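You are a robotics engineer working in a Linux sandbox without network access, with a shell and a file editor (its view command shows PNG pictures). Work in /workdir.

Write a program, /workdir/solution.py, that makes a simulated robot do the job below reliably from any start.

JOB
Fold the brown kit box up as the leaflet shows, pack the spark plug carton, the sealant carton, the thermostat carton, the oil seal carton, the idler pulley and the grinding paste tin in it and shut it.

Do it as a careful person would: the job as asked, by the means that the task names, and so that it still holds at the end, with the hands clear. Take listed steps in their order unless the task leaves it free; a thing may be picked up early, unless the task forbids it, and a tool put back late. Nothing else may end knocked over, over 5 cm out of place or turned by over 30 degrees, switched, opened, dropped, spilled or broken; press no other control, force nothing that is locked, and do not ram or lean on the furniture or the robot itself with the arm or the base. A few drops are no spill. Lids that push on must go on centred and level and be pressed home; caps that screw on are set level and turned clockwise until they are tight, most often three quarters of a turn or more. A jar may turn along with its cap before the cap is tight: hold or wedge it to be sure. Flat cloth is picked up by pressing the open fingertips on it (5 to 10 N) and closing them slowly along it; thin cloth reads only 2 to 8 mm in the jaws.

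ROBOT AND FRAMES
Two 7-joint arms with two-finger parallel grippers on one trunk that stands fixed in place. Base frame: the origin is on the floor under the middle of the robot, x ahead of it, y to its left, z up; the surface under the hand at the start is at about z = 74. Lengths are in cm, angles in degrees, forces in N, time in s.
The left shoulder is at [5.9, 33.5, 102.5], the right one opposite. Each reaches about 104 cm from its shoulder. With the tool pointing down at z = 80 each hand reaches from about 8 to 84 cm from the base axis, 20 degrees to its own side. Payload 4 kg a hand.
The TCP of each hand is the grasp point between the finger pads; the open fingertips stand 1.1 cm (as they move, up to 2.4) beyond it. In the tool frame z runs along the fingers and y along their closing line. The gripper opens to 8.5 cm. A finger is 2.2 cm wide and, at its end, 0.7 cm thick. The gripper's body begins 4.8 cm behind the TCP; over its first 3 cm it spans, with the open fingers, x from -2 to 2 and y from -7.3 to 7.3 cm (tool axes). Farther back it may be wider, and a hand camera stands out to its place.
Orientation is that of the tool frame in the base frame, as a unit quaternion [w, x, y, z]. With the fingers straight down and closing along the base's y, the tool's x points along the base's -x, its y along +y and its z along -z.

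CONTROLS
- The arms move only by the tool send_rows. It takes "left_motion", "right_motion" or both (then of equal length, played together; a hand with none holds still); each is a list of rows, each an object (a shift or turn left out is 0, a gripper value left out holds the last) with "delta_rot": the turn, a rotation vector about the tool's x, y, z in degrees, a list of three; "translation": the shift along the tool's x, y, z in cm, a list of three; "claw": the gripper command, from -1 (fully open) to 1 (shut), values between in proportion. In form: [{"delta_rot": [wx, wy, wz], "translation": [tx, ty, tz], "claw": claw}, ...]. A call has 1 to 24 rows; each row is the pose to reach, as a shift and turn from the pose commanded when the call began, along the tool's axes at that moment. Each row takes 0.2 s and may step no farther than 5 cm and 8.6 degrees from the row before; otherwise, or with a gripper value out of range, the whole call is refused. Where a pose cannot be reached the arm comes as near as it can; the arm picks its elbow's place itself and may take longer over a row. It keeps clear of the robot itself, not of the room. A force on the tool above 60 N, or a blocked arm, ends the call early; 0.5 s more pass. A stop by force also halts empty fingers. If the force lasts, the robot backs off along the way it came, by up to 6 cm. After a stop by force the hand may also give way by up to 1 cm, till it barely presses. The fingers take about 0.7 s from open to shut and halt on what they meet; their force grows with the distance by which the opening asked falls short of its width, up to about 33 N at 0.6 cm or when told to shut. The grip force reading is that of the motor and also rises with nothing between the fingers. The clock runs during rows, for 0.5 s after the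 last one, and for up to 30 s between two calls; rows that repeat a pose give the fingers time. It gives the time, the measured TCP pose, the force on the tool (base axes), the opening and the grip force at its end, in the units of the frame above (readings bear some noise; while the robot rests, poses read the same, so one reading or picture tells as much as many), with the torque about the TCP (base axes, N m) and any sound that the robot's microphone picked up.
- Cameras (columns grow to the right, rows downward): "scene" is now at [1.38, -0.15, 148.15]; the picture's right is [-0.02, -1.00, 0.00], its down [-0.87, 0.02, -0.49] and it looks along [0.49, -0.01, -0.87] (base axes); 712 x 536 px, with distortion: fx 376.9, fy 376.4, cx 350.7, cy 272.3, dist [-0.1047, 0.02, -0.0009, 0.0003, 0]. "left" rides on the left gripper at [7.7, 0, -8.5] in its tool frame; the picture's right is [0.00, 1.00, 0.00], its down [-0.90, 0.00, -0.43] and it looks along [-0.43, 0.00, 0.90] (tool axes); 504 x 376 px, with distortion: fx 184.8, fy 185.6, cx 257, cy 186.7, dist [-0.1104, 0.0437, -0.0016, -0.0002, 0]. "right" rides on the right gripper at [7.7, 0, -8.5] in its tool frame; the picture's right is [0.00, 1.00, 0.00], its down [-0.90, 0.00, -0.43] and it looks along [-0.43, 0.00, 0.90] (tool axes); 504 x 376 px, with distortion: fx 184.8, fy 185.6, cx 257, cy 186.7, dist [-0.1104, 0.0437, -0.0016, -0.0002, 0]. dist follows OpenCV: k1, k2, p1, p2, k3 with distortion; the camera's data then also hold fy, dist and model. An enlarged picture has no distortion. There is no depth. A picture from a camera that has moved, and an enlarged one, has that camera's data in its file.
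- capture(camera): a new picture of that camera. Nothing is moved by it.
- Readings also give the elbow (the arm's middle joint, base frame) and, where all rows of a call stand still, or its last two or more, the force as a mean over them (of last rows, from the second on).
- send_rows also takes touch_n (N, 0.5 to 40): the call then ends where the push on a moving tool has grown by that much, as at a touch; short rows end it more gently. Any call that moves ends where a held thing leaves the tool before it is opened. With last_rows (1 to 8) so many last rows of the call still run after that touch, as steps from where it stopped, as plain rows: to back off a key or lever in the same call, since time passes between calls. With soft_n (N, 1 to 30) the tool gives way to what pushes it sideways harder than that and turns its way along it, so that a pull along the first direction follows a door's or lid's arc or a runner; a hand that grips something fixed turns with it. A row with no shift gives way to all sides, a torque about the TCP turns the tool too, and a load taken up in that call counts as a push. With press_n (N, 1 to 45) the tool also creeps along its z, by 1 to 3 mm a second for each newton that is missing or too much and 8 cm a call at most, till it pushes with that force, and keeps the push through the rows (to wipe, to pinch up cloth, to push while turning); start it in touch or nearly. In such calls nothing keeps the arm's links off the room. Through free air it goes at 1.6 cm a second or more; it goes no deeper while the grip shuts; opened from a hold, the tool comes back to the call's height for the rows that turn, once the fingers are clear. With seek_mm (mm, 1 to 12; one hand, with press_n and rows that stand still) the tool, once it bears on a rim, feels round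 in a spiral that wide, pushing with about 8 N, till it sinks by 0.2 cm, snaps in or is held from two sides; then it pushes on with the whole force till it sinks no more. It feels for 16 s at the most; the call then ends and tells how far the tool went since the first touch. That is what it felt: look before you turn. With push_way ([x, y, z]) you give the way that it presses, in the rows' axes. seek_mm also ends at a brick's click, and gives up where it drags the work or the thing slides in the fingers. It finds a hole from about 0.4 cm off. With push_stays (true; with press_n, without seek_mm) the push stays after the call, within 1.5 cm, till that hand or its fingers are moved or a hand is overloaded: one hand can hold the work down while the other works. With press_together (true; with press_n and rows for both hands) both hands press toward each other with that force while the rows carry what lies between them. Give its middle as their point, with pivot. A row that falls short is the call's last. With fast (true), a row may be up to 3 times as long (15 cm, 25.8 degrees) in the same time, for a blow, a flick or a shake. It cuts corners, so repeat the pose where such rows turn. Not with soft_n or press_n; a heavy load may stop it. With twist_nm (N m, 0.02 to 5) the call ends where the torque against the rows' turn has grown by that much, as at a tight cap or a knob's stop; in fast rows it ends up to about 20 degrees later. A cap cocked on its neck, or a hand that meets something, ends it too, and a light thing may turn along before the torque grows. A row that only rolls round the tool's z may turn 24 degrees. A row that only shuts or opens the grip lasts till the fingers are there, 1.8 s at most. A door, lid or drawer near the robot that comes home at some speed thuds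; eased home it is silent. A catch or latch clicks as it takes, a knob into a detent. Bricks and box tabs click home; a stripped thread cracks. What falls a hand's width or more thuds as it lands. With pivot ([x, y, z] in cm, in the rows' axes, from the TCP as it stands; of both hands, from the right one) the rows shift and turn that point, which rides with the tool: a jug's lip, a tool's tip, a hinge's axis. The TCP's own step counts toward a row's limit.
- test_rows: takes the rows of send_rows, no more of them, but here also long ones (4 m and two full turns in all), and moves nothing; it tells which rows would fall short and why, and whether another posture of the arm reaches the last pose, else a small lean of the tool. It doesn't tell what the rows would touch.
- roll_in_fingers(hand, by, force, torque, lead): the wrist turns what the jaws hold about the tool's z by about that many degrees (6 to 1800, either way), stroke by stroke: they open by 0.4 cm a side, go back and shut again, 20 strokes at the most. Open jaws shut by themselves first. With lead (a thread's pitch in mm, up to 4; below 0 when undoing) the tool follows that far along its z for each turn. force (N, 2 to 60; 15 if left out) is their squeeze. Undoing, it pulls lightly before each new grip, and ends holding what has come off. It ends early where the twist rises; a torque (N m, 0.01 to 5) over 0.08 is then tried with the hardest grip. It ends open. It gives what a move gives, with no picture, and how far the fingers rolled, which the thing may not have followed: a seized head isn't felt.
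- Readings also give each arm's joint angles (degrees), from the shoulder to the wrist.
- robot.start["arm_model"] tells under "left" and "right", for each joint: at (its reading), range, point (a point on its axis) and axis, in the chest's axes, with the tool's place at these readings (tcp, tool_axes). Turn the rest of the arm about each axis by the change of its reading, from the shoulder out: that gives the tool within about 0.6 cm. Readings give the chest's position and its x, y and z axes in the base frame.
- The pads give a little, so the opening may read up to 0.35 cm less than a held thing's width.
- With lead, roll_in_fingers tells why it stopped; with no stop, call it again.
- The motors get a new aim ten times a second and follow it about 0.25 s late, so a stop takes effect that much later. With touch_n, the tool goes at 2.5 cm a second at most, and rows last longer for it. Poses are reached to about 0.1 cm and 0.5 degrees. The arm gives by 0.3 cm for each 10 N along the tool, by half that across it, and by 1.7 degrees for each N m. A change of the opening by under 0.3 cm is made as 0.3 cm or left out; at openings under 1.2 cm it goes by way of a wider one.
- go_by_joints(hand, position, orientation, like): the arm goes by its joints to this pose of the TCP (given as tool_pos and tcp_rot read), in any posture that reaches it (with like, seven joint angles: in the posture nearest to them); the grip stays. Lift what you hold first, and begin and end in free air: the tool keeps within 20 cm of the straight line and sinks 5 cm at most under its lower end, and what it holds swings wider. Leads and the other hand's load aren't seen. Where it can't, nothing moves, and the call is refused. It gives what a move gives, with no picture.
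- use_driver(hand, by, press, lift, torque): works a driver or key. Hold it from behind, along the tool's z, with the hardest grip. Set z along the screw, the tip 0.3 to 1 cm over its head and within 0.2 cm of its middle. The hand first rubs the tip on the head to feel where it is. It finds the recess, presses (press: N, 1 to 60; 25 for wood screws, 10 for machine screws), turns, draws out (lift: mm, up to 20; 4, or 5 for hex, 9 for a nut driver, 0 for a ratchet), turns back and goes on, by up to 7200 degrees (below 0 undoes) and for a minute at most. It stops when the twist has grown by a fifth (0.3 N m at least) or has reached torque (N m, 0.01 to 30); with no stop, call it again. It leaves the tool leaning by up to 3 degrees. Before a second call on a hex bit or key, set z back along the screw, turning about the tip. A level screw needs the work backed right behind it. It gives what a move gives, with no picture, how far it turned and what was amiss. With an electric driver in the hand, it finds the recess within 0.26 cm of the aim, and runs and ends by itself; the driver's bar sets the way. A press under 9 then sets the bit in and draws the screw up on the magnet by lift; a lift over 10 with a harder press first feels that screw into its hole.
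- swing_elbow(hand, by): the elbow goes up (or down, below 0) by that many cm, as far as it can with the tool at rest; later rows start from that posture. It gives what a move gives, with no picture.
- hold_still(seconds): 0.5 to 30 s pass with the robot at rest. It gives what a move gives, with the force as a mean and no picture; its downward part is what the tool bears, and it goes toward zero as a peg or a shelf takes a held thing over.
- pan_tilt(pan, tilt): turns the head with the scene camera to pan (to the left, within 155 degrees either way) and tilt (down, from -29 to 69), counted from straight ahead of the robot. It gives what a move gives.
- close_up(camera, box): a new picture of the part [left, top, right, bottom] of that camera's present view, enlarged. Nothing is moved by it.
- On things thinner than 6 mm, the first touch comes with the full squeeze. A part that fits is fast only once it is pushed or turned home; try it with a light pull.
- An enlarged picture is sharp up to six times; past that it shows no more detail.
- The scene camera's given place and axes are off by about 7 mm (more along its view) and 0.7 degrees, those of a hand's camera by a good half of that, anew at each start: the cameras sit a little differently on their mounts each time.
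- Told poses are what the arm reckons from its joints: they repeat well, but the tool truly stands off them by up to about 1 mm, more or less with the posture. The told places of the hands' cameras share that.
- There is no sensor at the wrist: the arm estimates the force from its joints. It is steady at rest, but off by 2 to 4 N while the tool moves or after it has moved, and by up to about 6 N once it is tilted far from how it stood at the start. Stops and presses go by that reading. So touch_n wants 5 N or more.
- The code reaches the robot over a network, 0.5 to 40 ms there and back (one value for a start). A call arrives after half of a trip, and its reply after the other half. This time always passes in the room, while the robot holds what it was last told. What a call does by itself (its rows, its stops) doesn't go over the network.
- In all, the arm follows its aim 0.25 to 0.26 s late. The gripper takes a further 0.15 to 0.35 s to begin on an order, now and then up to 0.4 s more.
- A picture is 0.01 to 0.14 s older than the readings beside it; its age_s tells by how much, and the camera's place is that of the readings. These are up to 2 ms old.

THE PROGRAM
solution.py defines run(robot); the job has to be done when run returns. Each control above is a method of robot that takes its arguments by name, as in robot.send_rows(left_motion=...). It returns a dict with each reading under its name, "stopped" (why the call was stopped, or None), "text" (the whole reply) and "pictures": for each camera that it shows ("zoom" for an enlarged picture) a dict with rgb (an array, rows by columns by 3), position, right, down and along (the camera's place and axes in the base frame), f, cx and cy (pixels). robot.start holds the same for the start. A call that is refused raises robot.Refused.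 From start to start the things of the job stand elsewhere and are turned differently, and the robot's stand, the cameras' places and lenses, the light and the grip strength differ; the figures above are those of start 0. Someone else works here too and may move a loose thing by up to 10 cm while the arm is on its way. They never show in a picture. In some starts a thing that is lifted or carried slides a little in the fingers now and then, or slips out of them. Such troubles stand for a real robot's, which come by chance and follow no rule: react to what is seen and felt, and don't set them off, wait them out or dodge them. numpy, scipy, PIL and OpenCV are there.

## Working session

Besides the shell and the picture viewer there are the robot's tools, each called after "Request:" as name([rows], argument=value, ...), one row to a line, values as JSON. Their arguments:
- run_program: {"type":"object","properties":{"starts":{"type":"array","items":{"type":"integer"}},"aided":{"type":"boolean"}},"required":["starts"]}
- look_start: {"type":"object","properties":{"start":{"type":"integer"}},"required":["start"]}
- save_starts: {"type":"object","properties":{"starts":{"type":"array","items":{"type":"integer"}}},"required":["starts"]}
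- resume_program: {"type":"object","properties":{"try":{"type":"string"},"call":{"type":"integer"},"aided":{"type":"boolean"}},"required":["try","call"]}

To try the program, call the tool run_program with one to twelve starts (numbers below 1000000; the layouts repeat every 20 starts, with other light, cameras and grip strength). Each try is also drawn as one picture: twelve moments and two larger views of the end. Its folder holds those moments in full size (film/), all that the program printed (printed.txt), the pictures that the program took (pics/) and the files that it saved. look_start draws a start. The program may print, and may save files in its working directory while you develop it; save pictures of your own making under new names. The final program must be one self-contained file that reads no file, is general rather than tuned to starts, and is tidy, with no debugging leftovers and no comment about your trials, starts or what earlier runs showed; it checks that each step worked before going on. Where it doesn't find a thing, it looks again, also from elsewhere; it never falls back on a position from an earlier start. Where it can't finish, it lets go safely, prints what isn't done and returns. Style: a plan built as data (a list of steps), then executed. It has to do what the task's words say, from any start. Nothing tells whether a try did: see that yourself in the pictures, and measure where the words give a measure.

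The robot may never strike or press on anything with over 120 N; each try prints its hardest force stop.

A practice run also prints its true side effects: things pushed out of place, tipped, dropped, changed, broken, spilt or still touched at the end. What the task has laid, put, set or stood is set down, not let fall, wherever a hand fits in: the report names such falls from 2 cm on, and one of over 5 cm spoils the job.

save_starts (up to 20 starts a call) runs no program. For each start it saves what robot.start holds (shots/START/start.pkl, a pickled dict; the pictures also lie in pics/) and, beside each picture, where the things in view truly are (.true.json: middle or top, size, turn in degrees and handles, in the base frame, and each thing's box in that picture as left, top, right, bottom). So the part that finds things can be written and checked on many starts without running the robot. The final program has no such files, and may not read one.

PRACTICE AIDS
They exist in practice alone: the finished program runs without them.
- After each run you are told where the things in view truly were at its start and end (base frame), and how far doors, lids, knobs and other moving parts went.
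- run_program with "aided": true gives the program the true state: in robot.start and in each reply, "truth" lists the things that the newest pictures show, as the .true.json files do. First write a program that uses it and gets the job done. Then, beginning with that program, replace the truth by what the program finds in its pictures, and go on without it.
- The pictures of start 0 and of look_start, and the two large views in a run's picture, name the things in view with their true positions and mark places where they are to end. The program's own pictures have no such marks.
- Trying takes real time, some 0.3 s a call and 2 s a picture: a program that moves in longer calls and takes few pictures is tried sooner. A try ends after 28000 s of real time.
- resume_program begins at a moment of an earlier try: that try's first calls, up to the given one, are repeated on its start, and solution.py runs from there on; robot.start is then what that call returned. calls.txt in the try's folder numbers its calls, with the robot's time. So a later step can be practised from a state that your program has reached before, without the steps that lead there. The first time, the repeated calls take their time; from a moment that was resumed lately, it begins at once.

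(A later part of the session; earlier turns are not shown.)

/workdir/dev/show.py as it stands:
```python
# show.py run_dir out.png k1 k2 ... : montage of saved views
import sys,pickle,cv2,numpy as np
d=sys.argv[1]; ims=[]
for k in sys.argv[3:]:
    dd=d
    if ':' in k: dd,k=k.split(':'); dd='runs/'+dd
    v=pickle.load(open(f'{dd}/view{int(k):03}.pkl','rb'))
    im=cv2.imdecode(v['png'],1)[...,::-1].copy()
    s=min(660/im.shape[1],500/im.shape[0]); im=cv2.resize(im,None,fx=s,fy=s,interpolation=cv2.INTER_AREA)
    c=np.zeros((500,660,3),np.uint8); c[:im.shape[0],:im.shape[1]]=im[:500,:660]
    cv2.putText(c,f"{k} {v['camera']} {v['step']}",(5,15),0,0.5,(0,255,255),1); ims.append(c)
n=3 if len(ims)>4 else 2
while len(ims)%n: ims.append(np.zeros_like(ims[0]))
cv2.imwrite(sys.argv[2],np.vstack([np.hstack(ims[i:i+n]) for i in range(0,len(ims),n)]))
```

```bash
cd /workdir; cat src/c_arms.py src/d_work.py
```

```text
# ---------------------------------------------------------------- the arms

SHOULDERS = {hand: vec(5.9, 33.5 * SIDE[hand], 102.5) for hand in HANDS}
SHUT, WIDE = 0.0, 8.5
WRIST = 31.0


def tip_reach(width):
    """How far the fingertips stand beyond the TCP at this opening."""
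    return np.sqrt(5.7 ** 2 - (3.7 - (WIDE - width) / 2) ** 2) - 3.235


class Pose(namedtuple('Pose', 'tcp axes width')):
    """A hand's TCP, its tool axes and its opening."""

    def tip(self):
        return self.tcp + self.axes[:, 2] * tip_reach(self.width)

    def wrist(self):
        return self.tcp - self.axes[:, 2] * WRIST

    def shifted(self, by):
        return self._replace(tcp=self.tcp + by)

    def opened(self, width):
        return self._replace(width=width)

    def turned(self, axis, angle):
        return tip_at(self.tip(), turn(axis, angle) @ self.axes, self.width)

    def placed(self, frame):
        return Pose(frame.world(self.tcp), frame.axes() @ self.axes, self.width)

    def body(self):
        return self.tcp + hand_points(round(self.width * 2) / 2) @ self.axes.T


def tip_at(tip, axes, width=SHUT):
    return Pose(np.asarray(tip, float) - axes[:, 2] * tip_reach(width), axes, width)


class Block(namedtuple('Block', 'origin axes low high')):
    """Something that the hands keep clear of."""

    def gap(self, points):
        local = (points - self.origin) @ self.axes
        beyond = np.maximum(np.subtract(self.low, local), local - self.high)
        return np.min(np.linalg.norm(np.maximum(beyond, 0), axis=-1) + np.minimum(beyond.max(-1), 0))


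@lru_cache(maxsize=None)
def hand_pieces(width):
    """Points that fill a gripper, its camera and its wrist, piece by piece, in the tool frame."""
    def piece(*spans):
        steps = [np.linspace(a, b, max(2, int(abs(b - a) / 1.2) + 1)) for a, b in spans]
        return np.stack(np.meshgrid(*steps), -1).reshape(-1, 3)

    def column(radius, start, end):
        return np.array([(radius * cos(a), radius * sin(a), z)
                         for a in range(0, 360, 20) for z in np.arange(start, end, -1.2)])

    tip, share = tip_reach(width), width / WIDE
    pieces = [piece((-5.8, 0), (-2.2, 2.2), (-11.6, -7.8)), piece((2, 9.5), (-1.8, 1.8), (-10.3, -6.7)),
              piece((0, 7.5), (-4.7, 4.7), (-17.1, -13.6)), column(3.75, -8.6, -13.6), column(4.6, -13.6, -35.6),
              piece((-1.95, 1.95), (-6.1 - 1.2 * share, 6.1 + 1.2 * share), (-8.1, -6.1)),
              piece((-1.95, 1.95), (-4.5 - 2.5 * share, 4.5 + 2.5 * share), (-5.1, -4.4))]
    for s in (-1, 1):
        pieces += [piece((-1.1, 1.1), (s * width / 2, s * (width / 2 + 1.25)), (tip - 3.8, tip)),
                   piece((-1.35, 1.35), (s * width / 2, s * (2.9 + 3.3 * share)), (-3.6, -2.4))]
    return pieces


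@lru_cache(maxsize=None)
def hand_points(width):
    return np.concatenate(hand_pieces(width))


def in_reach(hand, pose, margin=0.5):
    return 26 + margin < np.linalg.norm(pose.wrist() - SHOULDERS[hand]) < 71.5 - margin


def swing(hand, bearing):
    """How far this bearing of a hand's camera is from the middle of the wrist's range."""
    return abs(wrapped(bearing - 110 * SIDE[hand]))


def attitude(hand, axes):
    """A hand's lean as a level rotation vector, and its camera's bearing from the arm's own side."""
    axis = np.cross(-Z, axes[:, 2])
    lean = axis * np.arccos(np.clip(-axes[2, 2], -1, 1)) / max(np.linalg.norm(axis), 1e-9)
    bearing = heading(Rotation.from_rotvec(-lean).apply(axes[:, 0]))
    return np.r_[np.degrees(lean[:2]), wrapped(bearing - 90 * SIDE[hand])]


def between(hand, start, end, count):
    """Even steps from one pose to another; the camera swings by way of the arm's own side."""
    first, last = attitude(hand, start.axes), attitude(hand, end.axes)
    poses = []
    for share in np.arange(1, count + 1) / count:
        lean_x, lean_y, bearing = first + (last - first) * share
        axes = turn(Z, bearing) @ upright(Y * SIDE[hand])
        axes = Rotation.from_rotvec(np.radians([lean_x, lean_y, 0])).as_matrix() @ axes
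        poses.append(Pose(start.tcp + (end.tcp - start.tcp) * share, axes, end.width))
    return poses


class Arms:
    """The robot's controls, with paths given as lists of poses."""

    def __init__(self, robot):
        self.robot, self.now = robot, robot.start
        self.aims = {hand: self.measured(hand) for hand in HANDS}
        self.leaflet = None
        self.clicks = 0

    def call(self, control, **arguments):
        try:
            reply = getattr(self.robot, control)(**arguments)
        except self.robot.Refused as refusal:
            raise Trouble(f'{control} was refused: {refusal}') from refusal
        if 'left_tool_pos' in reply:
            self.now = reply
        self.clicks += sum(line.count('click') for line in re.findall(r'heard:.*', reply['text']))
        return reply

    def measured(self, hand):
        w, x, y, z = self.now[hand + '_tcp_rot']
        width = float(np.clip(self.now[hand + '_width'], SHUT, WIDE))
        return Pose(vec(*self.now[hand + '_tool_pos']), Rotation.from_quat([x, y, z, w]).as_matrix(), width)

    def force(self, hand):
        return vec(*self.now[hand + '_ft_force'])

    def settle(self, *hands):
        """Count further moves of these hands from where they truly stand."""
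        for hand in hands:
            self.aims[hand] = self.measured(hand).opened(self.aims[hand].width)

    def eased(self, hand, pose):
        """The pose, leant about its fingertips no more than the reach and the leaflet ask for."""
        for lean in sorted(range(-40, 41), key=abs):
            trial = pose.turned(Y, lean) if lean else pose
            if in_reach(hand, trial, 0) and (self.leaflet is None or self.leaflet.gap(trial.body()) > 0.6):
                return trial
        raise Trouble(f'the {hand} hand cannot get to {pose.tip().round(1)}')

    def spread(self, paths, step, angle):
        """Rows for paths that are played together; a shorter path waits at its end."""
        rows, last = {hand: [] for hand in paths}, dict(self.aims)
        for i in range(max(map(len, paths.values()))):
            keys = {hand: path[min(i, len(path) - 1)] for hand, path in paths.items()}
            count = 1
            for hand, key in keys.items():
                change = attitude(hand, key.axes) - attitude(hand, last[hand].axes)
                count = max(count, np.linalg.norm(key.tcp - last[hand].tcp) / step,
                            (np.hypot(*change[:2]) + abs(change[2])) / angle)
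            for hand, key in keys.items():
                rows[hand] += between(hand, last[hand], key, int(np.ceil(count - 1e-6)))
            last.update(keys)
        return rows

    def keep_apart(self, rows):
        def gap(left, right):
            if np.linalg.norm(left.tcp - right.tcp) > 45:
                return np.inf
            return cKDTree(left.body()).query(right.body(), distance_upper_bound=3)[0].min()

        least = min(0.9, gap(*(self.aims[hand] for hand in HANDS)) - 0.1)
        for poses in zip(*(rows.get(hand) or repeat(self.aims[hand]) for hand in HANDS)):
            if gap(*poses) < least:
                raise Trouble('the hands would meet')

    def move(self, paths, step=4.5, carrying=False, **options):
        rows = {hand: [self.eased(hand, pose) for pose in poses]
                for hand, poses in self.spread(paths, step, 8.0).items()}
        rows = self.spread(rows, 4.95, 8.55)
        self.keep_apart(rows)
        total = len(next(iter(rows.values())))
        for batch in np.array_split(np.arange(total), -(-total // 24)):
            before = dict(self.aims)
            stop = self.send({hand: [poses[i] for i in batch] for hand, poses in rows.items()}, options)
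            if stop and (carrying or 'held thing' not in stop):
                raise Trouble(stop)
            if stop:
                done = batch[0] + min(int(re.search(r'row (\d+)', stop).group(1)), len(batch)) - 1
                rest = {hand: rows[hand][done:] if hand in rows else [before[hand]] for hand in HANDS}
                return self.move(rest, 4.95, **options)

    def lower(self, hand, pose, slack, **options):
        """Come down gently to a pose; a touch may end the way no more than slack before it."""
        try:
            self.move({hand: [pose]}, step=1.0, touch_n=12, **options)
        except Trouble as trouble:
            if 'held thing' in str(trouble) or np.linalg.norm(self.measured(hand).tcp - pose.tcp) > slack:
                raise

    def send(self, rows, options):
        """One call of rows. Gives why it was stopped, if it was."""
        motions = {}
        for hand, poses in rows.items():
            tcp, axes, _ = self.aims[hand]
            motions[hand + '_motion'] = [
                {'translation': ((pose.tcp - tcp) @ axes).tolist(),
                 'delta_rot': np.degrees(Rotation.from_matrix(axes.T @ pose.axes).as_rotvec()).tolist(),
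                 'claw': float(np.clip(1 - 2 * pose.width / WIDE, -1, 1))} for pose in poses]
        reply = self.call('send_rows', **motions, **options)
        self.aims.update({hand: poses[-1] for hand, poses in rows.items()})
        stop = reply['stopped'] or ('a pose was out of reach' if re.search('short|reach', reply['text']) else None)
        if stop:
            self.settle(*HANDS)
        return stop

# ---------------------------------------------------------------- what is known of the table

def at(x, y, z, axes, width=SHUT):
    return tip_at(vec(x, y, z), axes, width)


def own_side(hand):
    return Y * SIDE[hand]


def aside(hand):
    """Where a hand waits, in the box frame, so that the box can be seen."""
    return at(0, 34 if hand == 'left' else -23, 14, upright(own_side(hand)))


def parked(hand):
    """Where a hand waits, in the base frame, so that the whole table can be seen."""
    return at(30, 46 * SIDE[hand], TABLE + 18, upright(own_side(hand)))


class Work:
    """The arms, the cameras and what they have found."""

    def __init__(self, robot):
        self.arms = Arms(robot)
        self.mounts = {camera: np.zeros(6) for camera in ('scene',) + HANDS}
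        self.tables = {}
        self.overview = self.box = self.edge = self.leaflet = self.station = self.first_side = None
        self.angles, self.loose = {}, set()
        self.parts, self.vacant, self.fumbled = {}, {name: [] for name in PARTS}, Counter()
        self.held = self.suspect = None

    def move(self, paths, frame=None, **options):
        """Play paths that are given in the box frame, or in another frame on the table."""
        frame = frame or self.box
        self.arms.move({hand: [pose.placed(frame) for pose in path] for hand, path in paths.items()}, **options)

    def route(self, hand, goal):
        """A way through free air to a pose in the base frame: over the box, and round the leaflet."""
        start = self.arms.aims[hand]
        ends = self.box.local([start.tip(), goal.tip()])
        over_lid = self.angles.get('back wall') and ends[:, 1].max() > 9 and ends[:, 1].min() < 30
        height = max(self.corners()[:, 2].max() + 4.5 if over_lid else 9, ends[:, 2].min())
        ways = []
        for pose, end in zip((start, goal), ends):
            high = pose.shifted(Z * max(0, height - end[2]))
            ways.append([high] + [high.shifted(-X * (end[0] - 14))] * int(end[0] > 20))
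        return ways[0] + ways[1][::-1] + [goal]

    def travel(self, goals, **options):
        self.arms.move({hand: self.route(hand, goal) for hand, goal in goals.items()}, **options)
        self.arms.settle(*goals)

    def stand_aside(self, *hands):
        self.travel({hand: aside(hand).opened(self.arms.aims[hand].width).placed(self.box) for hand in hands})

    def view(self, camera, around=None):
        """A new picture; with points to show, an enlarged one of the scene camera."""
        if around is None:
            picture = self.arms.call('capture', camera=camera)['pictures'][camera]
        else:
            pixels = self.overview.pixels(around)
            window = np.clip([pixels.min(0), pixels.max(0)], 0, self.overview.size - 1)
            picture = self.arms.call('close_up', camera=camera, box=window.round().astype(int).ravel().tolist())
            picture = picture['pictures']['zoom']
        view = View(picture, camera, self.mounts[camera], self.tables.get(camera))
        self.tables[camera] = view.table
        for hand in HANDS:
            pose = self.arms.measured(hand)
            for piece in hand_pieces(round(pose.width * 2) / 2)[(5 if hand == camera else 0):]:
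                view.paint(view.hidden, pose.tcp + piece @ pose.axes.T)
            if camera == 'scene':
                joints = np.array([pose.wrist(), self.arms.now[hand + '_elbow']])
                view.paint(view.hidden, (joints[:, None] + 6.5 * np.r_[np.eye(3), -np.eye(3)]).reshape(-1, 3))
        view.hidden = cv2.dilate(view.hidden, np.ones((9, 9), np.uint8))
        if around is None and camera == 'scene':
            self.overview = view
        return view

    def survey(self):
        """A view of the whole table."""
        self.travel({hand: parked(hand) for hand in HANDS})
        return self.view('scene')

    def corners(self):
        return np.concatenate([folded(name, panel.outline, self.angles) for name, panel in PANELS.items()])

    def close_view(self):
        margin = 4 * np.r_[np.eye(3), -np.eye(3)]
        return self.view('scene', self.box.world((self.corners()[:, None] + margin).reshape(-1, 3)))

    def look(self):
        """Find the box again, far and wide if need be. Gives the view."""
        for wide in (False, True):
            if wide:
                guess = search_box(self.view('scene'), self.box, self.angles, 14, 33)
                self.box, known = guess, self.box
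            view = self.close_view()
            place, agreement = fit_box(view, self.box, self.angles, self.loose)
            if agreement > 0.6 or (wide and agreement > 0.35):
                self.box = place
                return view
        self.box = known
        raise Trouble('the box is not to be seen as it should be')

    def confirm(self, name, rest, slack, hanging=None):
        """Stand aside, and see that a panel's hinge has come to rest near an angle. Gives its angle.

        Hanging are the angles that the fold gives to panels which hang on this one.
        """
        self.stand_aside(*HANDS)
        before, after = self.angles, {**self.angles, **(hanging or {}), name: rest}
        unsure = {panel for panel in after if after[panel] != before.get(panel)}
        self.angles, self.loose = after, self.loose | unsure
        views = [self.look(), self.view('left' if PANELS[name].hinge[1] > 0 else 'right')]
        if PANELS[name].parent == 'lid':
            # The lid sinks a little each time that it is held down.
            before['back wall'] = after['back wall'] = hinge_angle(views, self.box, after, after, 'back wall')
        seen = hinge_angle(views, self.box, before, after, name)
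        if abs(seen - rest) > slack:
            self.angles = {**(after if seen > rest / 2 else before), name: seen}
            raise Trouble(f'the {name} stands at {seen:.0f} degrees')
        self.loose -= unsure | {name}
        return seen

    def blocks(self, but, lid_down=False):
        """The box, the leaflet and the parts, but for one."""
        angles = {**self.angles, 'back wall': 0} if lid_down else self.angles
        blocks = [self.arms.leaflet]
        for name, place in self.parts.items():
            half = vec(*PARTS[name][:2], 0) / 2 * (1 if PARTS[name].band else 0.85)
            if name != but:
                blocks.append(Block(place.world(0 * Z), place.axes(), -half, half + Z * PARTS[name].height))
        for name, panel in PANELS.items():
            if angles.get(name) or (angles.get('back wall') and name == 'lid'):
                origin, *ends = self.box.world(folded(name, [(0, 0), (1, 0), (0, 1)], angles))
                x, y = ends - origin
                low, high = np.min(panel.outline, 0), np.max(panel.outline, 0)
                blocks.append(Block(origin, np.stack([x, y, np.cross(x, y)], 1), (*low, -0.15), (*high, 0.15)))
        return blocks
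```

```bash
cd /workdir; cat src/e_ready.py src/f_fold.py
```

```text
# ---------------------------------------------------------------- getting ready

POSTURE = [-48, 50, -115, 106, -136, -98, 19]
# Where fingers come down beside the blank, in the box frame.
FINGER_ROOM = mirrored([(0, -22.5), (19, -10.5), (19, 0), (19, 10.5), (17.8, 23), (1.2, 36.8)])
BLANK = cKDTree(np.concatenate([along_outline(panel.outline, 0.7)[0] for panel in PANELS.values()]))


def turn_wrists(work):
    """Bring each arm that is not in it into the posture in which the hand can turn and lean freely."""
    def wrong(hand):
        return arms.now[hand + '_joint angles'][5] > 0

    arms = work.arms
    for hand in filter(wrong, HANDS):
        high = arms.aims[hand].shifted(Z * (104 - arms.aims[hand].tcp[2]))
        arms.move({hand: [high, Pose(vec(36, 28 * SIDE[hand], 104), high.axes, SHUT)]})
    for hand, (ahead, out) in product(HANDS, ((36, 28), (42, 31), (39, 24), (46, 28))):
        if wrong(hand):
            x, y, z, w = Rotation.from_matrix(upright(own_side(hand))).as_quat().tolist()
            with suppress(Trouble):
                arms.call('go_by_joints', hand=hand, position=[ahead, out * SIDE[hand], 104],
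                          orientation=[w, x, y, z], like=POSTURE)
            arms.settle(hand)
    if any(map(wrong, HANDS)):
        raise Trouble('a wrist has not turned over')


def find_blank(work):
    """Find the flat blank, and use it to learn how the three cameras truly sit."""
    work.arms.call('pan_tilt', pan=-5, tilt=54)
    work.arms.move({hand: [parked(hand)] for hand in HANDS})
    overview = work.view('scene')
    work.box = search_box(overview, Place(54, -10, 0), {}, 26, 54)
    views = [overview, work.close_view()]
    for camera, tips in ((own_side, {'left': (0, 25, 17), 'right': (0, -11, 17)}),
                         (lambda hand: -X, {'left': (-9, 19, 9), 'right': (-9, -12, 9)})):
        work.travel({hand: tip_at(work.box.world(tips[hand]), upright(camera(hand))) for hand in HANDS})
        views += [work.view(hand) for hand in HANDS]
    box, mounts, agreement = calibrate(views, work.box)
    if agreement < 0.35:
        raise Trouble('the cameras do not agree about the blank')
    work.box, work.mounts = box, mounts


def find_surroundings(work):
    """Find the table's edge and the leaflet."""
    view = work.survey()
    work.edge = find_table_edge(view, work.box)[1]
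    work.leaflet = find_leaflet(view, work.box)[1]
    slope = work.leaflet.axes() @ turn(Y, 27)
    work.arms.leaflet = Block(work.leaflet.world(0 * Z), slope, (0, -21.5, 0), (6, 21.5, 31))


def find_things(work):
    """See where the box and the six parts lie now."""
    view = work.survey()
    work.look()
    for name in PARTS:
        locate(work, name, view)


def edge_risk(work, place, point):
    """A panel is lifted from the table or from clear beyond its edge, but not from right at the edge."""
    overhang = -work.edge.local(place.world((*point, 0)))[0]
    return max(0, min(overhang + 3.2, 1.8 - overhang))


def leaflet_risk(work, place, points):
    x, y, _ = work.leaflet.local(place.world(np.c_[points, np.zeros(len(points))])).T
    gap = np.hypot(np.minimum(x, 0), np.maximum(np.abs(y) - 21, 0)) - np.maximum(x, 0) * (np.abs(y) < 21)
    return 0.3 * max(0, 3.5 - gap.min()) + 4 * max(0, 1.3 - gap.min())


def wall_risk(work, place, side):
    if side < 0:
        return 3 * edge_risk(work, place, (-16, 0))
    return leaflet_risk(work, place, [(19.5, 0)]) + 0.3 * max(0, place.x - 55)


def glide(start, end):
    """The places that the blank passes on its way."""
    count = int(start.away(end) / 1.5 + abs(end.yaw - start.yaw) / 3) + 1
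    return [Place(*p) for p in np.linspace(start, end, count + 1)]


def room_left(work, station, points):
    """How far these points on the table are from the blank's way and from the fingers' room."""
    flat = [place.local(points)[..., :2] for place in glide(work.box, station)]
    fingers = np.minimum(cKDTree(FINGER_ROOM).query(flat[-1])[0],
                         np.linalg.norm(flat[0] - (19 * work.first_side, 0), axis=-1))
    return np.minimum(BLANK.query(flat)[0].min(0) - 1.0, fingers - 2.6)


def in_the_way(work, station, slack=0.0):
    return [name for name, place in work.parts.items()
            if room_left(work, station, place.world(footprint(name, 1.6))).min() < -slack]


def choose_station(work):
    """Choose the wall that is raised first, and the place to which the blank is then moved by it."""
    def risk(place):
        floor = work.edge.local(place.world([(-10.65, -8, 0), (-10.65, 8, 0), (-11.4, 23, 0)]))[:, 0].min()
        return (3 * edge_risk(work, place, (-14.7, 23)) + 4 * max(0, 1.2 - floor)
                + (wall_risk(work, place, -1) if work.first_side > 0 else 0)
                + leaflet_risk(work, place, [(19.5, y) for y in range(-12, 13, 3)] + [(18.2, 23)])
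                + 0.5 * max(0, place.x - 55) + 0.3 * max(0, 44 - place.x)
                + 0.008 * (place.y + 9) ** 2 + 0.006 * place.yaw ** 2 + 0.01 * place.away(work.box))

    work.first_side = min((-1, 1), key=lambda side: wall_risk(work, work.box, side) + 0.2 * side)
    places = [Place(*p) for p in product(np.arange(39, 58, 0.5), range(-17, -1), range(-9, 10, 3))]
    least = np.inf
    for cost, place in sorted((risk(place), place) for place in places):
        if cost >= least:
            break
        cost += 0.6 * len(in_the_way(work, place))
        if cost < least:
            least, work.station = cost, place


def free_table(work, name):
    """Points of the table, and which of them are bare and out of the way once this part is lifted."""
    tones, points = work.overview.plan(Place(52, -5, 0), 0, 36, 66, 1.0)
    bare = neutral(tones) & (np.abs(warmth(tones)) < 0.13) & (tones[..., 1] > -0.6)
    bare &= work.overview.shows(work.overview.pixels(points))
    bare |= cKDTree(work.parts[name].world(footprint(name))).query(points)[0] < 3
    bare &= work.edge.local(points)[..., 0] > 0
    bare = cv2.erode(bare.astype(np.uint8), np.ones((3, 3)), borderValue=0) > 0
    return points, bare & (room_left(work, work.station, points) > 0.8)


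def free_spot(work, name, hand, grip):
    """The nearest free place for a part at which the hand has room to set it down."""
    place, outline, blocks = work.parts[name], footprint(name, 1.0), work.blocks(name)
    points, free = free_table(work, name)
    taken = cKDTree(points[~free])
    yaws = [yaw for yaw in place.yaw + np.arange(-90, 91, 15) if swing(hand, yaw + grip.bearing) <= 100]
    spots = [Place(x, y, yaw) for yaw in yaws for x, y, _ in points[free][
        taken.query(points[free][:, None] + outline @ turn(Z, yaw).T)[0].min(1) > 0.75]]
    spots.sort(key=lambda spot: spot.away(place) + 0.08 * abs(spot.yaw - place.yaw))
    for room, spot in product((3.2, 1.5), spots):
        rim, pose = spot.world(outline), grip_pose(work, name, grip, spot, 2.6)
        if (in_reach(hand, pose) and blocks[0].gap(rim) > 3 + room
                and all(block.gap(rim + Z) > room and block.gap(pose.body()) > 1 for block in blocks)):
            return spot
    raise Trouble(f'there is no free spot for the {name}')


def clear_the_way(work, slack=0.0):
    """Set aside the parts that lie where the blank or the fingers have to go."""
    for name in in_the_way(work, work.station, slack):
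        hand = nearer_hand(work, name)
        grip = sight(work, name, hand)
        level = grip._replace(side=0)
        spot = free_spot(work, name, hand, level)
        take(work, name, hand, grip)
        carry(work, name, hand, level, spot)
        sight(work, name, hand, level)
        work.stand_aside(hand)
    if in_the_way(work, work.station, slack):
        raise Trouble('a part is still in the way')

# ---------------------------------------------------------------- folding

WALLS = {-1: 'near wall', 1: 'far wall'}


def holding(hand, spot, z, lean=25):
    return at(*spot, z, upright(own_side(hand), own_side(hand), lean))


def leaning(angle, camera=-1):
    """Fingers that close along y, with the wrist leant toward the lid's side."""
    return turn(-X, angle) @ upright(camera * X)


def take_places(work, hand, first, spot, lean=25):
    """One hand goes to its first pose while the other comes to press the card down at a spot."""
    other, before = OTHER[hand], work.box
    work.travel({hand: first.shifted(Z * max(0, 9 - first.tip()[2])).placed(before),
                 other: holding(other, spot, 9, lean).placed(before)})
    work.look()
    if work.box.away(before) > 2 or abs(work.box.yaw - before.yaw) > 8:
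        raise Trouble('the box has been moved')
    work.move({hand: [first], other: [holding(other, spot, 1.5, lean)]}, step=2.0, touch_n=14)
    work.move({other: [holding(other, spot, z, lean) for z in (0.7, 0.1, -0.4, -0.9)]})
    if work.arms.force(other)[2] < 8:
        raise Trouble(f'the {other} hand does not bear on the card')


def check_grip(work, hand, name):
    if not 0.12 < work.arms.measured(hand).width < 0.7:
        raise Trouble(f'the {name} is not in the fingers')


def beside(name, camera):
    """Makes poses of the shut fingers by their distance out from a panel's hinge and their height."""
    panel = PANELS[name]
    hinge, out = vec(*panel.hinge, 0), vec(*panel.out, 0)
    return lambda r, z, tilt=0: tip_at(hinge + out * r + Z * z, turn(np.cross(out, Z), tilt) @ upright(camera))


def lift_edge(work, hand, pose, length, spot, top=44):
    """Lift a flat panel's edge by the friction of the fingertips."""
    edge = pose(length, 0).placed(work.box).tip()
    low = -0.1 if work.edge.local(edge)[0] < -0.5 else -0.6
    take_places(work, hand, pose(length + 1.6, 1.5, 8), spot)
    inward = [pose(length + r, z, 8) for r, z in ((1.6, 0.3), (1.6, low), (0.66, low), (-0.14, low), (-0.94, low))]
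    angles = (0, 3, 7, *np.linspace(12, top, 7), top, top, top)
    work.move({hand: inward + [pose(length * cos(a) - 0.94, length * sin(a), 8) for a in angles]})


def peel(work, hand, pose, length, spot, top=44):
    """Lift a flat panel's edge, then get the fingertips under it and push it up."""
    lift_edge(work, hand, pose, length, spot, top)
    under = [pose(length + r, z) for r, z in ((0.8, 3.5), (2.2, 1.4), (2, 0.1), (1, 0.1))]
    onward = [pose(length * cos(a) - 0.275 - 0.005 * a, 0.1 + length * (sin(a) - sin(15)))
              for a in (15, 20, 27, 35, 45, 58)]
    work.move({hand: under + onward})


def crease(work, hand, name, length, bend, spot, camera=None):
    """Fold a panel well past its place and keep it there a while, as it springs back."""
    pose, radius = beside(name, own_side(hand) if camera is None else camera), length - 1.05

    def bent(angle):
        return pose(radius * cos(angle) + 0.15 * sin(angle) + 0.66,
                    min(radius - 0.8, 0.15 + radius * sin(angle) - 0.15 * cos(angle)))

    peel(work, hand, pose, length, spot)
    work.move({hand: [bent(a) for a in np.linspace(95, bend, 8)] + [bent(bend)] * 16})
    work.move({hand: [bent(a) for a in np.linspace(bend, 95, 4)[1:]] + [pose(2.2, length + 1.5)]})


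def raise_side_wall(work, first):
    side = work.first_side if first else -work.first_side
    crease(work, 'right', WALLS[side], 5.35, 182, (-6 * side, 1))
    ears = [name for name, panel in PANELS.items() if panel.parent == WALLS[side]]
    work.confirm(WALLS[side], 89, 12, dict.fromkeys(ears, -35))
    work.loose.update(ears)


def move_blank(work, slack=0.6):
    """Take the blank by its standing wall and bring it to the station."""
    def grip(z, width):
        return at(10.65 * work.first_side, 0, z, upright(own_side('right')), width)

    if work.box.away(work.station) < slack and abs(work.box.yaw - work.station.yaw) < 3 * slack:
        return
    work.travel({'right': grip(9, 3.5).placed(work.box)})
    work.look()
    held = grip(2.6, SHUT)
    work.move({'right': [grip(9, 3.5), held.opened(3.5)] + [held] * 4})
    check_grip(work, 'right', 'wall')
    way = [held.shifted(0.4 * Z).placed(place) for place in glide(work.box, work.station)]
    work.arms.move({'right': way + [held.placed(work.station)] * 2})
    work.box = work.station
    work.move({'right': [held.opened(3.5)] * 3 + [grip(9, 3.5)]})
    work.stand_aside('right')
    work.look()
    if work.box.away(work.station) > 1 or abs(work.box.yaw - work.station.yaw) > 3:
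        raise Trouble('the blank is not at the station')


def fold_ear(work, hand, side):
    """Sweep the inner finger round a side wall's ear. Each hand does the ears of its own side."""
    end = SIDE[hand]

    def pose(out, along, width=4.2, z=2.0):
        return at(side * (10.65 + out + width / 2), end * (7.82 + along), z,
                  upright(own_side(hand), own_side(hand), 25), width)

    take_places(work, hand, pose(6, 1.5, 1.5), (0, -4 * end))
    sweep = [pose(*point) for point in (
        (5, 2.8, 2.4), (4, 3.8, 3.3), (2.7, 4.9), (1.4, 5.4), (0.2, 5.4), (-1, 5, 4.2, 1.8), (-1.9, 4.2, 4.2, 1.8),
        (-2.6, 3.2), (-3.1, 1.85, 4.2, 2.3), (-3.1, 0.6, 4.2, 2.5), (-3.1, -0.6, 3.7, 2.3), (-2.8, -1.7, 3.1),
        (-2.1, -2.7, 2.4), (-1.7, -3.1, 1.85))]
    work.move({hand: sweep + sweep[-1:] * 10})
    work.move({hand: [pose(-3, -2.2), pose(-3.2, -1.5), pose(-3.2, 1), pose(-3.2, 3), pose(-3.2, 5, 4.2, 8)]})
    work.confirm(f"{'near' if side < 0 else 'far'} {'front' if end < 0 else 'back'} ear", 88, 25)


def straddle(y, z, width, lean, x=4.5):
    """The right hand open across the front wall, given by the tip of its outer finger."""
    return at(x, y + width / 2 * cos(lean), z + width / 2 * sin(lean), turn(X, lean) @ upright(X), width)


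def raise_front_wall(work):
    """Stand the inner wall up, take it in the fingers and swing the front wall up by it."""
    def pose(r, z, tilt=0):
        return beside('inner wall', X)(r - 0.33, z, tilt)

    def grip(angle, lean, width, along=3.0, back=0.0):
        return at(0, -back - 8.15 - 5.97 * cos(angle) + along * sin(lean), 0.2 + 5.97 * sin(angle) + along * cos(lean),
                  leaning(lean, 1), width)

    peel(work, 'right', pose, 5.35, (0, 3.5), top=50)
    push = [pose(r, z) for r, z in ((0.5, 3.6), (-1.5, 3.4), (-3, 2.6), (-3, 2.6), (-3, 2.6), (-1, 3.6), (1.5, 6.5))]
    work.move({'right': push + [grip(0, 0, 7.5, 7, 1.7)] * 3 + [grip(0, 0, 7.5, 2.6, 1.7)] + [grip(0, 0, SHUT)] * 6})
    check_grip(work, 'right', 'inner wall')
    work.move({'right': [grip(a, 0.2 * a, SHUT) for a in (6, 14, 24, 36, 48, 60, 72, 84, 84, 84, 84, 84)]})
    work.angles.update({'front wall': 50, 'wall top': 45, 'inner wall': 45})
    work.loose.update(('front wall', 'wall top', 'inner wall'))
    work.arms.clicks = 0
    away = [grip(84, 17, 4)] * 3 + [grip(70, 14, 4, 5), grip(60, 10, 4, 7.5), at(0, -18.5, 12, upright(X), 4)]
    work.move({'right': away + [straddle(-19, 6, 5, 58), straddle(-17, 3.5, 5, 58)]})


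def latch_front_wall(work):
    """Roll the inner wall over the ears, then press on the top and squeeze till its tabs click in."""
    def pinch(width, z=1.5):
        return at(4.5, -8.3 + max(width, 0.93) / 2, z, upright(X), width)

    def press(z, y=-7.9):
        return at(-6.5, y, z, upright(Y, unit(vec(-0.5, 1, 0)), 32))

    work.move({'right': [straddle(-12, 3.7, 5, 58), straddle(-10, 4.3, 5, 58)]
               + [straddle(-8.3, 4.5, width, 58) for width in (5, 4.5, 4, 3.5, 3.2, 3.2)]})
    work.move({'right': [straddle(-8.3, *key) for key in (
        (4.3, 2.8, 45), (4.0, 2.4, 30), (3.6, 2.1, 15), (3.0, 2.1, 0), (2.0, 2.1, 0), (1.5, 2.1, 0))]})
    work.move({'left': [holding('left', spot, z) for spot, z in (((0, 3.5), 1), ((-2, 4), 8), ((-6.5, 4), 8))]})
    work.arms.settle('left')
    work.move({'left': [press(z) for z in (8.5, 7, 6.2, 5.0, 4.2, 3.5, 3.5)]})
    for _ in range(6):
        work.move({'right': [pinch(1.5)] * 3 + [pinch(SHUT)] * 5})
        work.move({'right': [pinch(1.5)] * 4})
        if work.arms.clicks >= 2:
            break
    work.move({'left': [press(8), press(9, 4)]})
    work.move({'right': [pinch(2.4)] * 3 + [pinch(4, 3), pinch(4, 8)]})


def close_front(work):
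    if work.angles.get('front wall', 0) < 30:
        raise_front_wall(work)
    else:
        take_places(work, 'right', straddle(-17, 3.5, 5, 58), (0, 3.5))
    latch_front_wall(work)
    work.confirm('front wall', 90, 9, {'wall top': 85, 'inner wall': 95})
    if work.arms.clicks < 2:
        raise Trouble('the tabs have not clicked in')


def on_lid(back, lid, along, inward, x=0.0):
    """A point by its distance along the lid from the hinge, and off the lid's inner face."""
    return vec(x, 8.16 + 5.32 * cos(back) + along * cos(back + lid) - inward * sin(back + lid),
               0.15 + 5.32 * sin(back) + along * sin(back + lid) + inward * cos(back + lid))


def fold_back_wall(work):
    """Swing the back wall upright by the flap's edge, then lay the lid back for its wings to be folded.

    A light pull keeps the lid's own hinge straight.
    """
    def grip(angle, width=SHUT, lean=42, back=0.0):
        axes = leaning(min(lean, 90 - angle))
        return tip_at(on_lid(angle, 0, 15.25 + min(0.3, angle / 40), 0) - 2 * axes[:, 2] + back * Y, axes, width)

    pose, clear = beside('flap', -X), grip(15, 3.2)
    lift_edge(work, 'left', pose, 4.35, (0, 16.5))
    work.move({'left': [pose(5.2, 3.5), pose(6.5, 4)]})
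    work.angles['flap'] = 19
    work.loose.update(('lid', 'flap', 'near wing', 'far wing'))
    take_places(work, 'left', grip(0, 3.2, 30, 3.5), (2, 1.5), lean=18)
    work.move({'left': [grip(0, 3.2, back=back) for back in (2, 1, 0)] + [grip(0)] * 4})
    check_grip(work, 'left', 'flap')
    work.move({'left': [grip(a) for a in (3, *range(8, 93, 7), 92)]})
    work.move({'left': [grip(a) for a in np.linspace(85, 0, 13)] + [grip(0)] * 11})
    work.move({'left': [grip(8), grip(15)] + [clear] * 3 + [clear.shifted(-5 * clear.axes[:, 2])]})
    work.angles['back wall'] = work.confirm('back wall', 15, 9)
    work.loose.add('back wall')


def fold_wing(work, side):
    name = 'near wing' if side < 0 else 'far wing'
    crease(work, 'left', name, 4.5, 170, (-4 * side, 21.5))
    work.confirm(name, 93, 11)


def fold_flap(work):
    crease(work, 'left', 'flap', 4.35, 115, (0, 16.5), camera=-X)
    work.angles['flap'] = work.confirm('flap', 64, 25)


def steady(z, y=-7.35):
    """The right hand over the front wall's top, which it presses to keep the tray in place."""
    return at(0, y, z, leaning(-55, 1))


def raise_lid(work, least=7.5):
    """A lid that lies too low for the fingers to get under it is swung up by a wing till its crease sets."""
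    def grip(angle, width=SHUT, inward=1.9):
        axes = turn(vec(0, cos(angle), sin(angle)), 4) @ turn(-X, 25 - 0.62 * angle) @ upright(Y)
        return tip_at(on_lid(angle, 0, 8.5, inward, -10.3 + 0.06 * inward), axes, width)

    def measure(rest, slack):
        work.angles['back wall'] = work.confirm('back wall', rest, slack)
        work.loose.add('back wall')
        return work.angles['back wall']

    low = least if work.angles.get('lid') else measure(10, 90)
    if low >= least:
        return
    work.travel({'left': grip(low, 3, 6.5).placed(work.box), 'right': steady(9).placed(work.box)})
    work.look()
    work.move({'left': [grip(low, 3, 6.5), grip(low, 3)] + [grip(low)] * 4,
               'right': [steady(z) for z in (9, 7, 6, 5.1)]})
    check_grip(work, 'left', 'wing')
    work.move({'left': [grip(a) for a in np.linspace(low + 3, 78, 12)] + [grip(78)] * 12})
    work.move({'left': [grip(78, 3)] * 3 + [grip(72, 3, 5), grip(66, 3, 9), at(-10, 12, 26, upright(Y)),
                                            at(0, 34, 22, upright(Y))]})
    measure(27, 19.5)


def check_shut(work):
    """Card must cover the tray, and none may stand up beyond the far wall's top as the head sees it."""
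    view = work.close_view()
    over, beyond = (np.mean(view.read(view.pixels(work.box.world(points)), view.card) > 0.5)
                    for points in (level_grid(5.6, 8, 6, 0.25), level_grid(5.6, 0.5, 6, 0.25) + 12.3 * X))
    if over < 0.85 or beyond > 0.15:
        raise Trouble('the lid stands open')


def shut_lid(work):
    """The left hand swings the lid over and presses it home; the right one tucks the flap in."""
    def push(back, lid, along=11):
        return tip_at(on_lid(back, lid, along, -0.5), leaning(50 - 0.3 * lid))

    def tuck(lid, flap, along=2.3):
        point = on_lid(90, lid, 15.25 + along * cos(flap) + 0.15 * sin(flap), along * sin(flap) - 0.15 * cos(flap))
        return tip_at(point + vec(0, -0.38, -0.54), leaning(-55, 1))

    work.travel({'left': at(0, 34, 10, leaning(45)).placed(work.box), 'right': steady(9).placed(work.box)})
    work.look()
    work.move({'left': [at(0, 33, 4, leaning(45)), at(0, 31, 0.8, leaning(48))],
               'right': [steady(z) for z in (9, 7, 6, 5.3)]})
    if work.angles.get('lid'):
        # Once its own hinge is creased the lid is pushed at its root, or the wings would jam on the ears.
        work.move({'left': [push(a, 45, 0.8) for a in range(36, 93, 8)] + [push(92, 50, d) for d in (0.8, 3, 7, 11)]})
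    else:
        work.move({'left': [at(0, y, 0.8, leaning(48)) for y in (29, 27.3)]}, touch_n=12)
        work.move({'left': [push(a, 0, 13.3) for a in range(8, 45, 6)]})
        work.move({'left': [push(52, 0, 12)] + [push(a, 0) for a in (60, 68, 76, 84, 90)]
                   + [push(90, a) for a in (10, 20, 30, 36, 42, 48)]})
    work.angles.update({'back wall': 50, 'lid': 49})
    work.move({'right': [steady(7, -9), steady(7, -14), steady(11.5, -14)]})
    work.move({'left': [push(90, a) for a in (56, 64, 69, 69)]})
    work.move({'right': [tuck(69, 20, 3), tuck(69, 50, 3)] + [tuck(69, a) for a in (70, 90, 105, 115, 115)]})
    work.move({'left': [push(90, a) for a in (72, 75, 78, 80, 80)],
               'right': [tuck(a, 115) for a in (71, 73, 75, 77, 77)]})
    work.move({'right': [tuck(77, 115).shifted(vec(0, -2, 0.3)), steady(9, -15)]})
    work.move({'left': [push(90, a) for a in (84, 88, 91)] + [push(90, 93)] * 15})
    work.move({'left': [push(90, 93).shifted(Z * z) for z in (0.5, 1, 2, 4, 8)]})
    work.stand_aside(*HANDS)
    check_shut(work)
    work.angles['back wall'] = 89
    work.loose.clear()
    work.confirm('lid', 92, 6, {'flap': 87})
```

```bash
cd /workdir; cp -r src dev/src_103; cat dev/off.py; cat dev/mk.py; ls runs | tail -30; ls dev
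```

```text
# offline helpers: exec the source, load saved views
import glob,pickle,sys,time
exec(''.join(open(f).read() for f in sorted(glob.glob('/workdir/src/*.py'))))
np.set_printoptions(precision=2,suppress=True,linewidth=200)
def load(f):
    d=pickle.load(open(f,'rb'))
    v=View(dict(d['pic'],rgb=cv2.imdecode(d['png'],1)),d['camera'],d['mount'],d['tables'].get(d['camera'])); v.hidden=cv2.imdecode(d['hidden'],0); v.d=d; v.f=f
    v.zoom=d['camera']=='scene' and d['pic'].get('dist') is None
    return v
def files(*pats): return [f for p in pats for f in sorted(glob.glob(f'/workdir/runs/{p}/view*.pkl'))]
def bgr(v): return np.ascontiguousarray(np.asarray(v.picture['rgb'])[...,::-1])
# usage: mk.py [final] ['dict(...)' options] [state.pkl] [extra.py]
import sys,glob,base64,pickle,py_compile
src=''.join(open(f).read() for f in sorted(glob.glob('/workdir/src/*.py')))
if 'final' not in sys.argv:
    opt='{}'; st=None; extra=''
    for a in sys.argv[1:]:
        if a.endswith('.pkl'): b=open(a,'rb').read(); st=base64.b64encode(b).decode(); print('resume at call',pickle.loads(b)[1])
        elif a.endswith('.py'): extra+=open(a).read()
        else: opt=f'dict({a})'
    src+=f'\nOPT={opt}\nSTATE={st!r}\n'+open('/workdir/dev/wrap.py').read()+extra
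open('/workdir/solution.py','w').write(src); py_compile.compile('/workdir/solution.py',doraise=True)
092_start309
092_start310
092_start311
092_start312
092_start319
093_start306
094_start306
095_start308
096_start313
096_start314
096_start315
097_start313
098_start313
099_start313
100_start313
101_start313
102_start316
102_start317
102_start318
102_start320
102_start321
102_start322
103_start322
103_start323
103_start324
103_start325
103_start326
103_start327
103_start328
103_start329
arm_const.py
cond.py
dry.py
e1.py
e10.py
e11.py
e12.py
e13.py
e14.py
e15.py
e16.py
e17.py
e2.py
e3.py
e4.py
e5.py
e6.py
e7.py
e8.py
e9.py
ed.py
fake.py
final_066.py
final_082.py
home.py
job0.py
job1.py
lib.py
log.sh
mk.py
mk.sh
off.py
pack.py
pack2.py
pack3.py
show.py
src_082
src_092
src_101
src_103
sweep.py
t1.py
t10.py
t11.py
t12.py
t2.py
t3.py
t4.py
t5.py
t5s.py
t6.py
t7.py
t8.py
t9.py
tops.py
tum.sh
tv.py
tv2.py
tv3.py
wrap.py
x1.py
x_drop.py
x_latch.py
x_shut.py
```

```bash
cd /workdir; python3 dev/show.py runs/103_start327 /tmp/a.png 88 92 95 100; ls runs/103_start327 | head -30
```

```text
calls.txt
film
film.png
joints.txt
log.txt
pics
printed.txt
solution.py
state00.pkl
state01.pkl
state02.pkl
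state03.pkl
state04.pkl
state05.pkl
state06.pkl
state07.pkl
state08.pkl
state09.pkl
state10.pkl
state11.pkl
state12.pkl
state13.pkl
state14.pkl
state15.pkl
state16.pkl
state17.pkl
state18.pkl
state19.pkl
state20.pkl
state21.pkl
```

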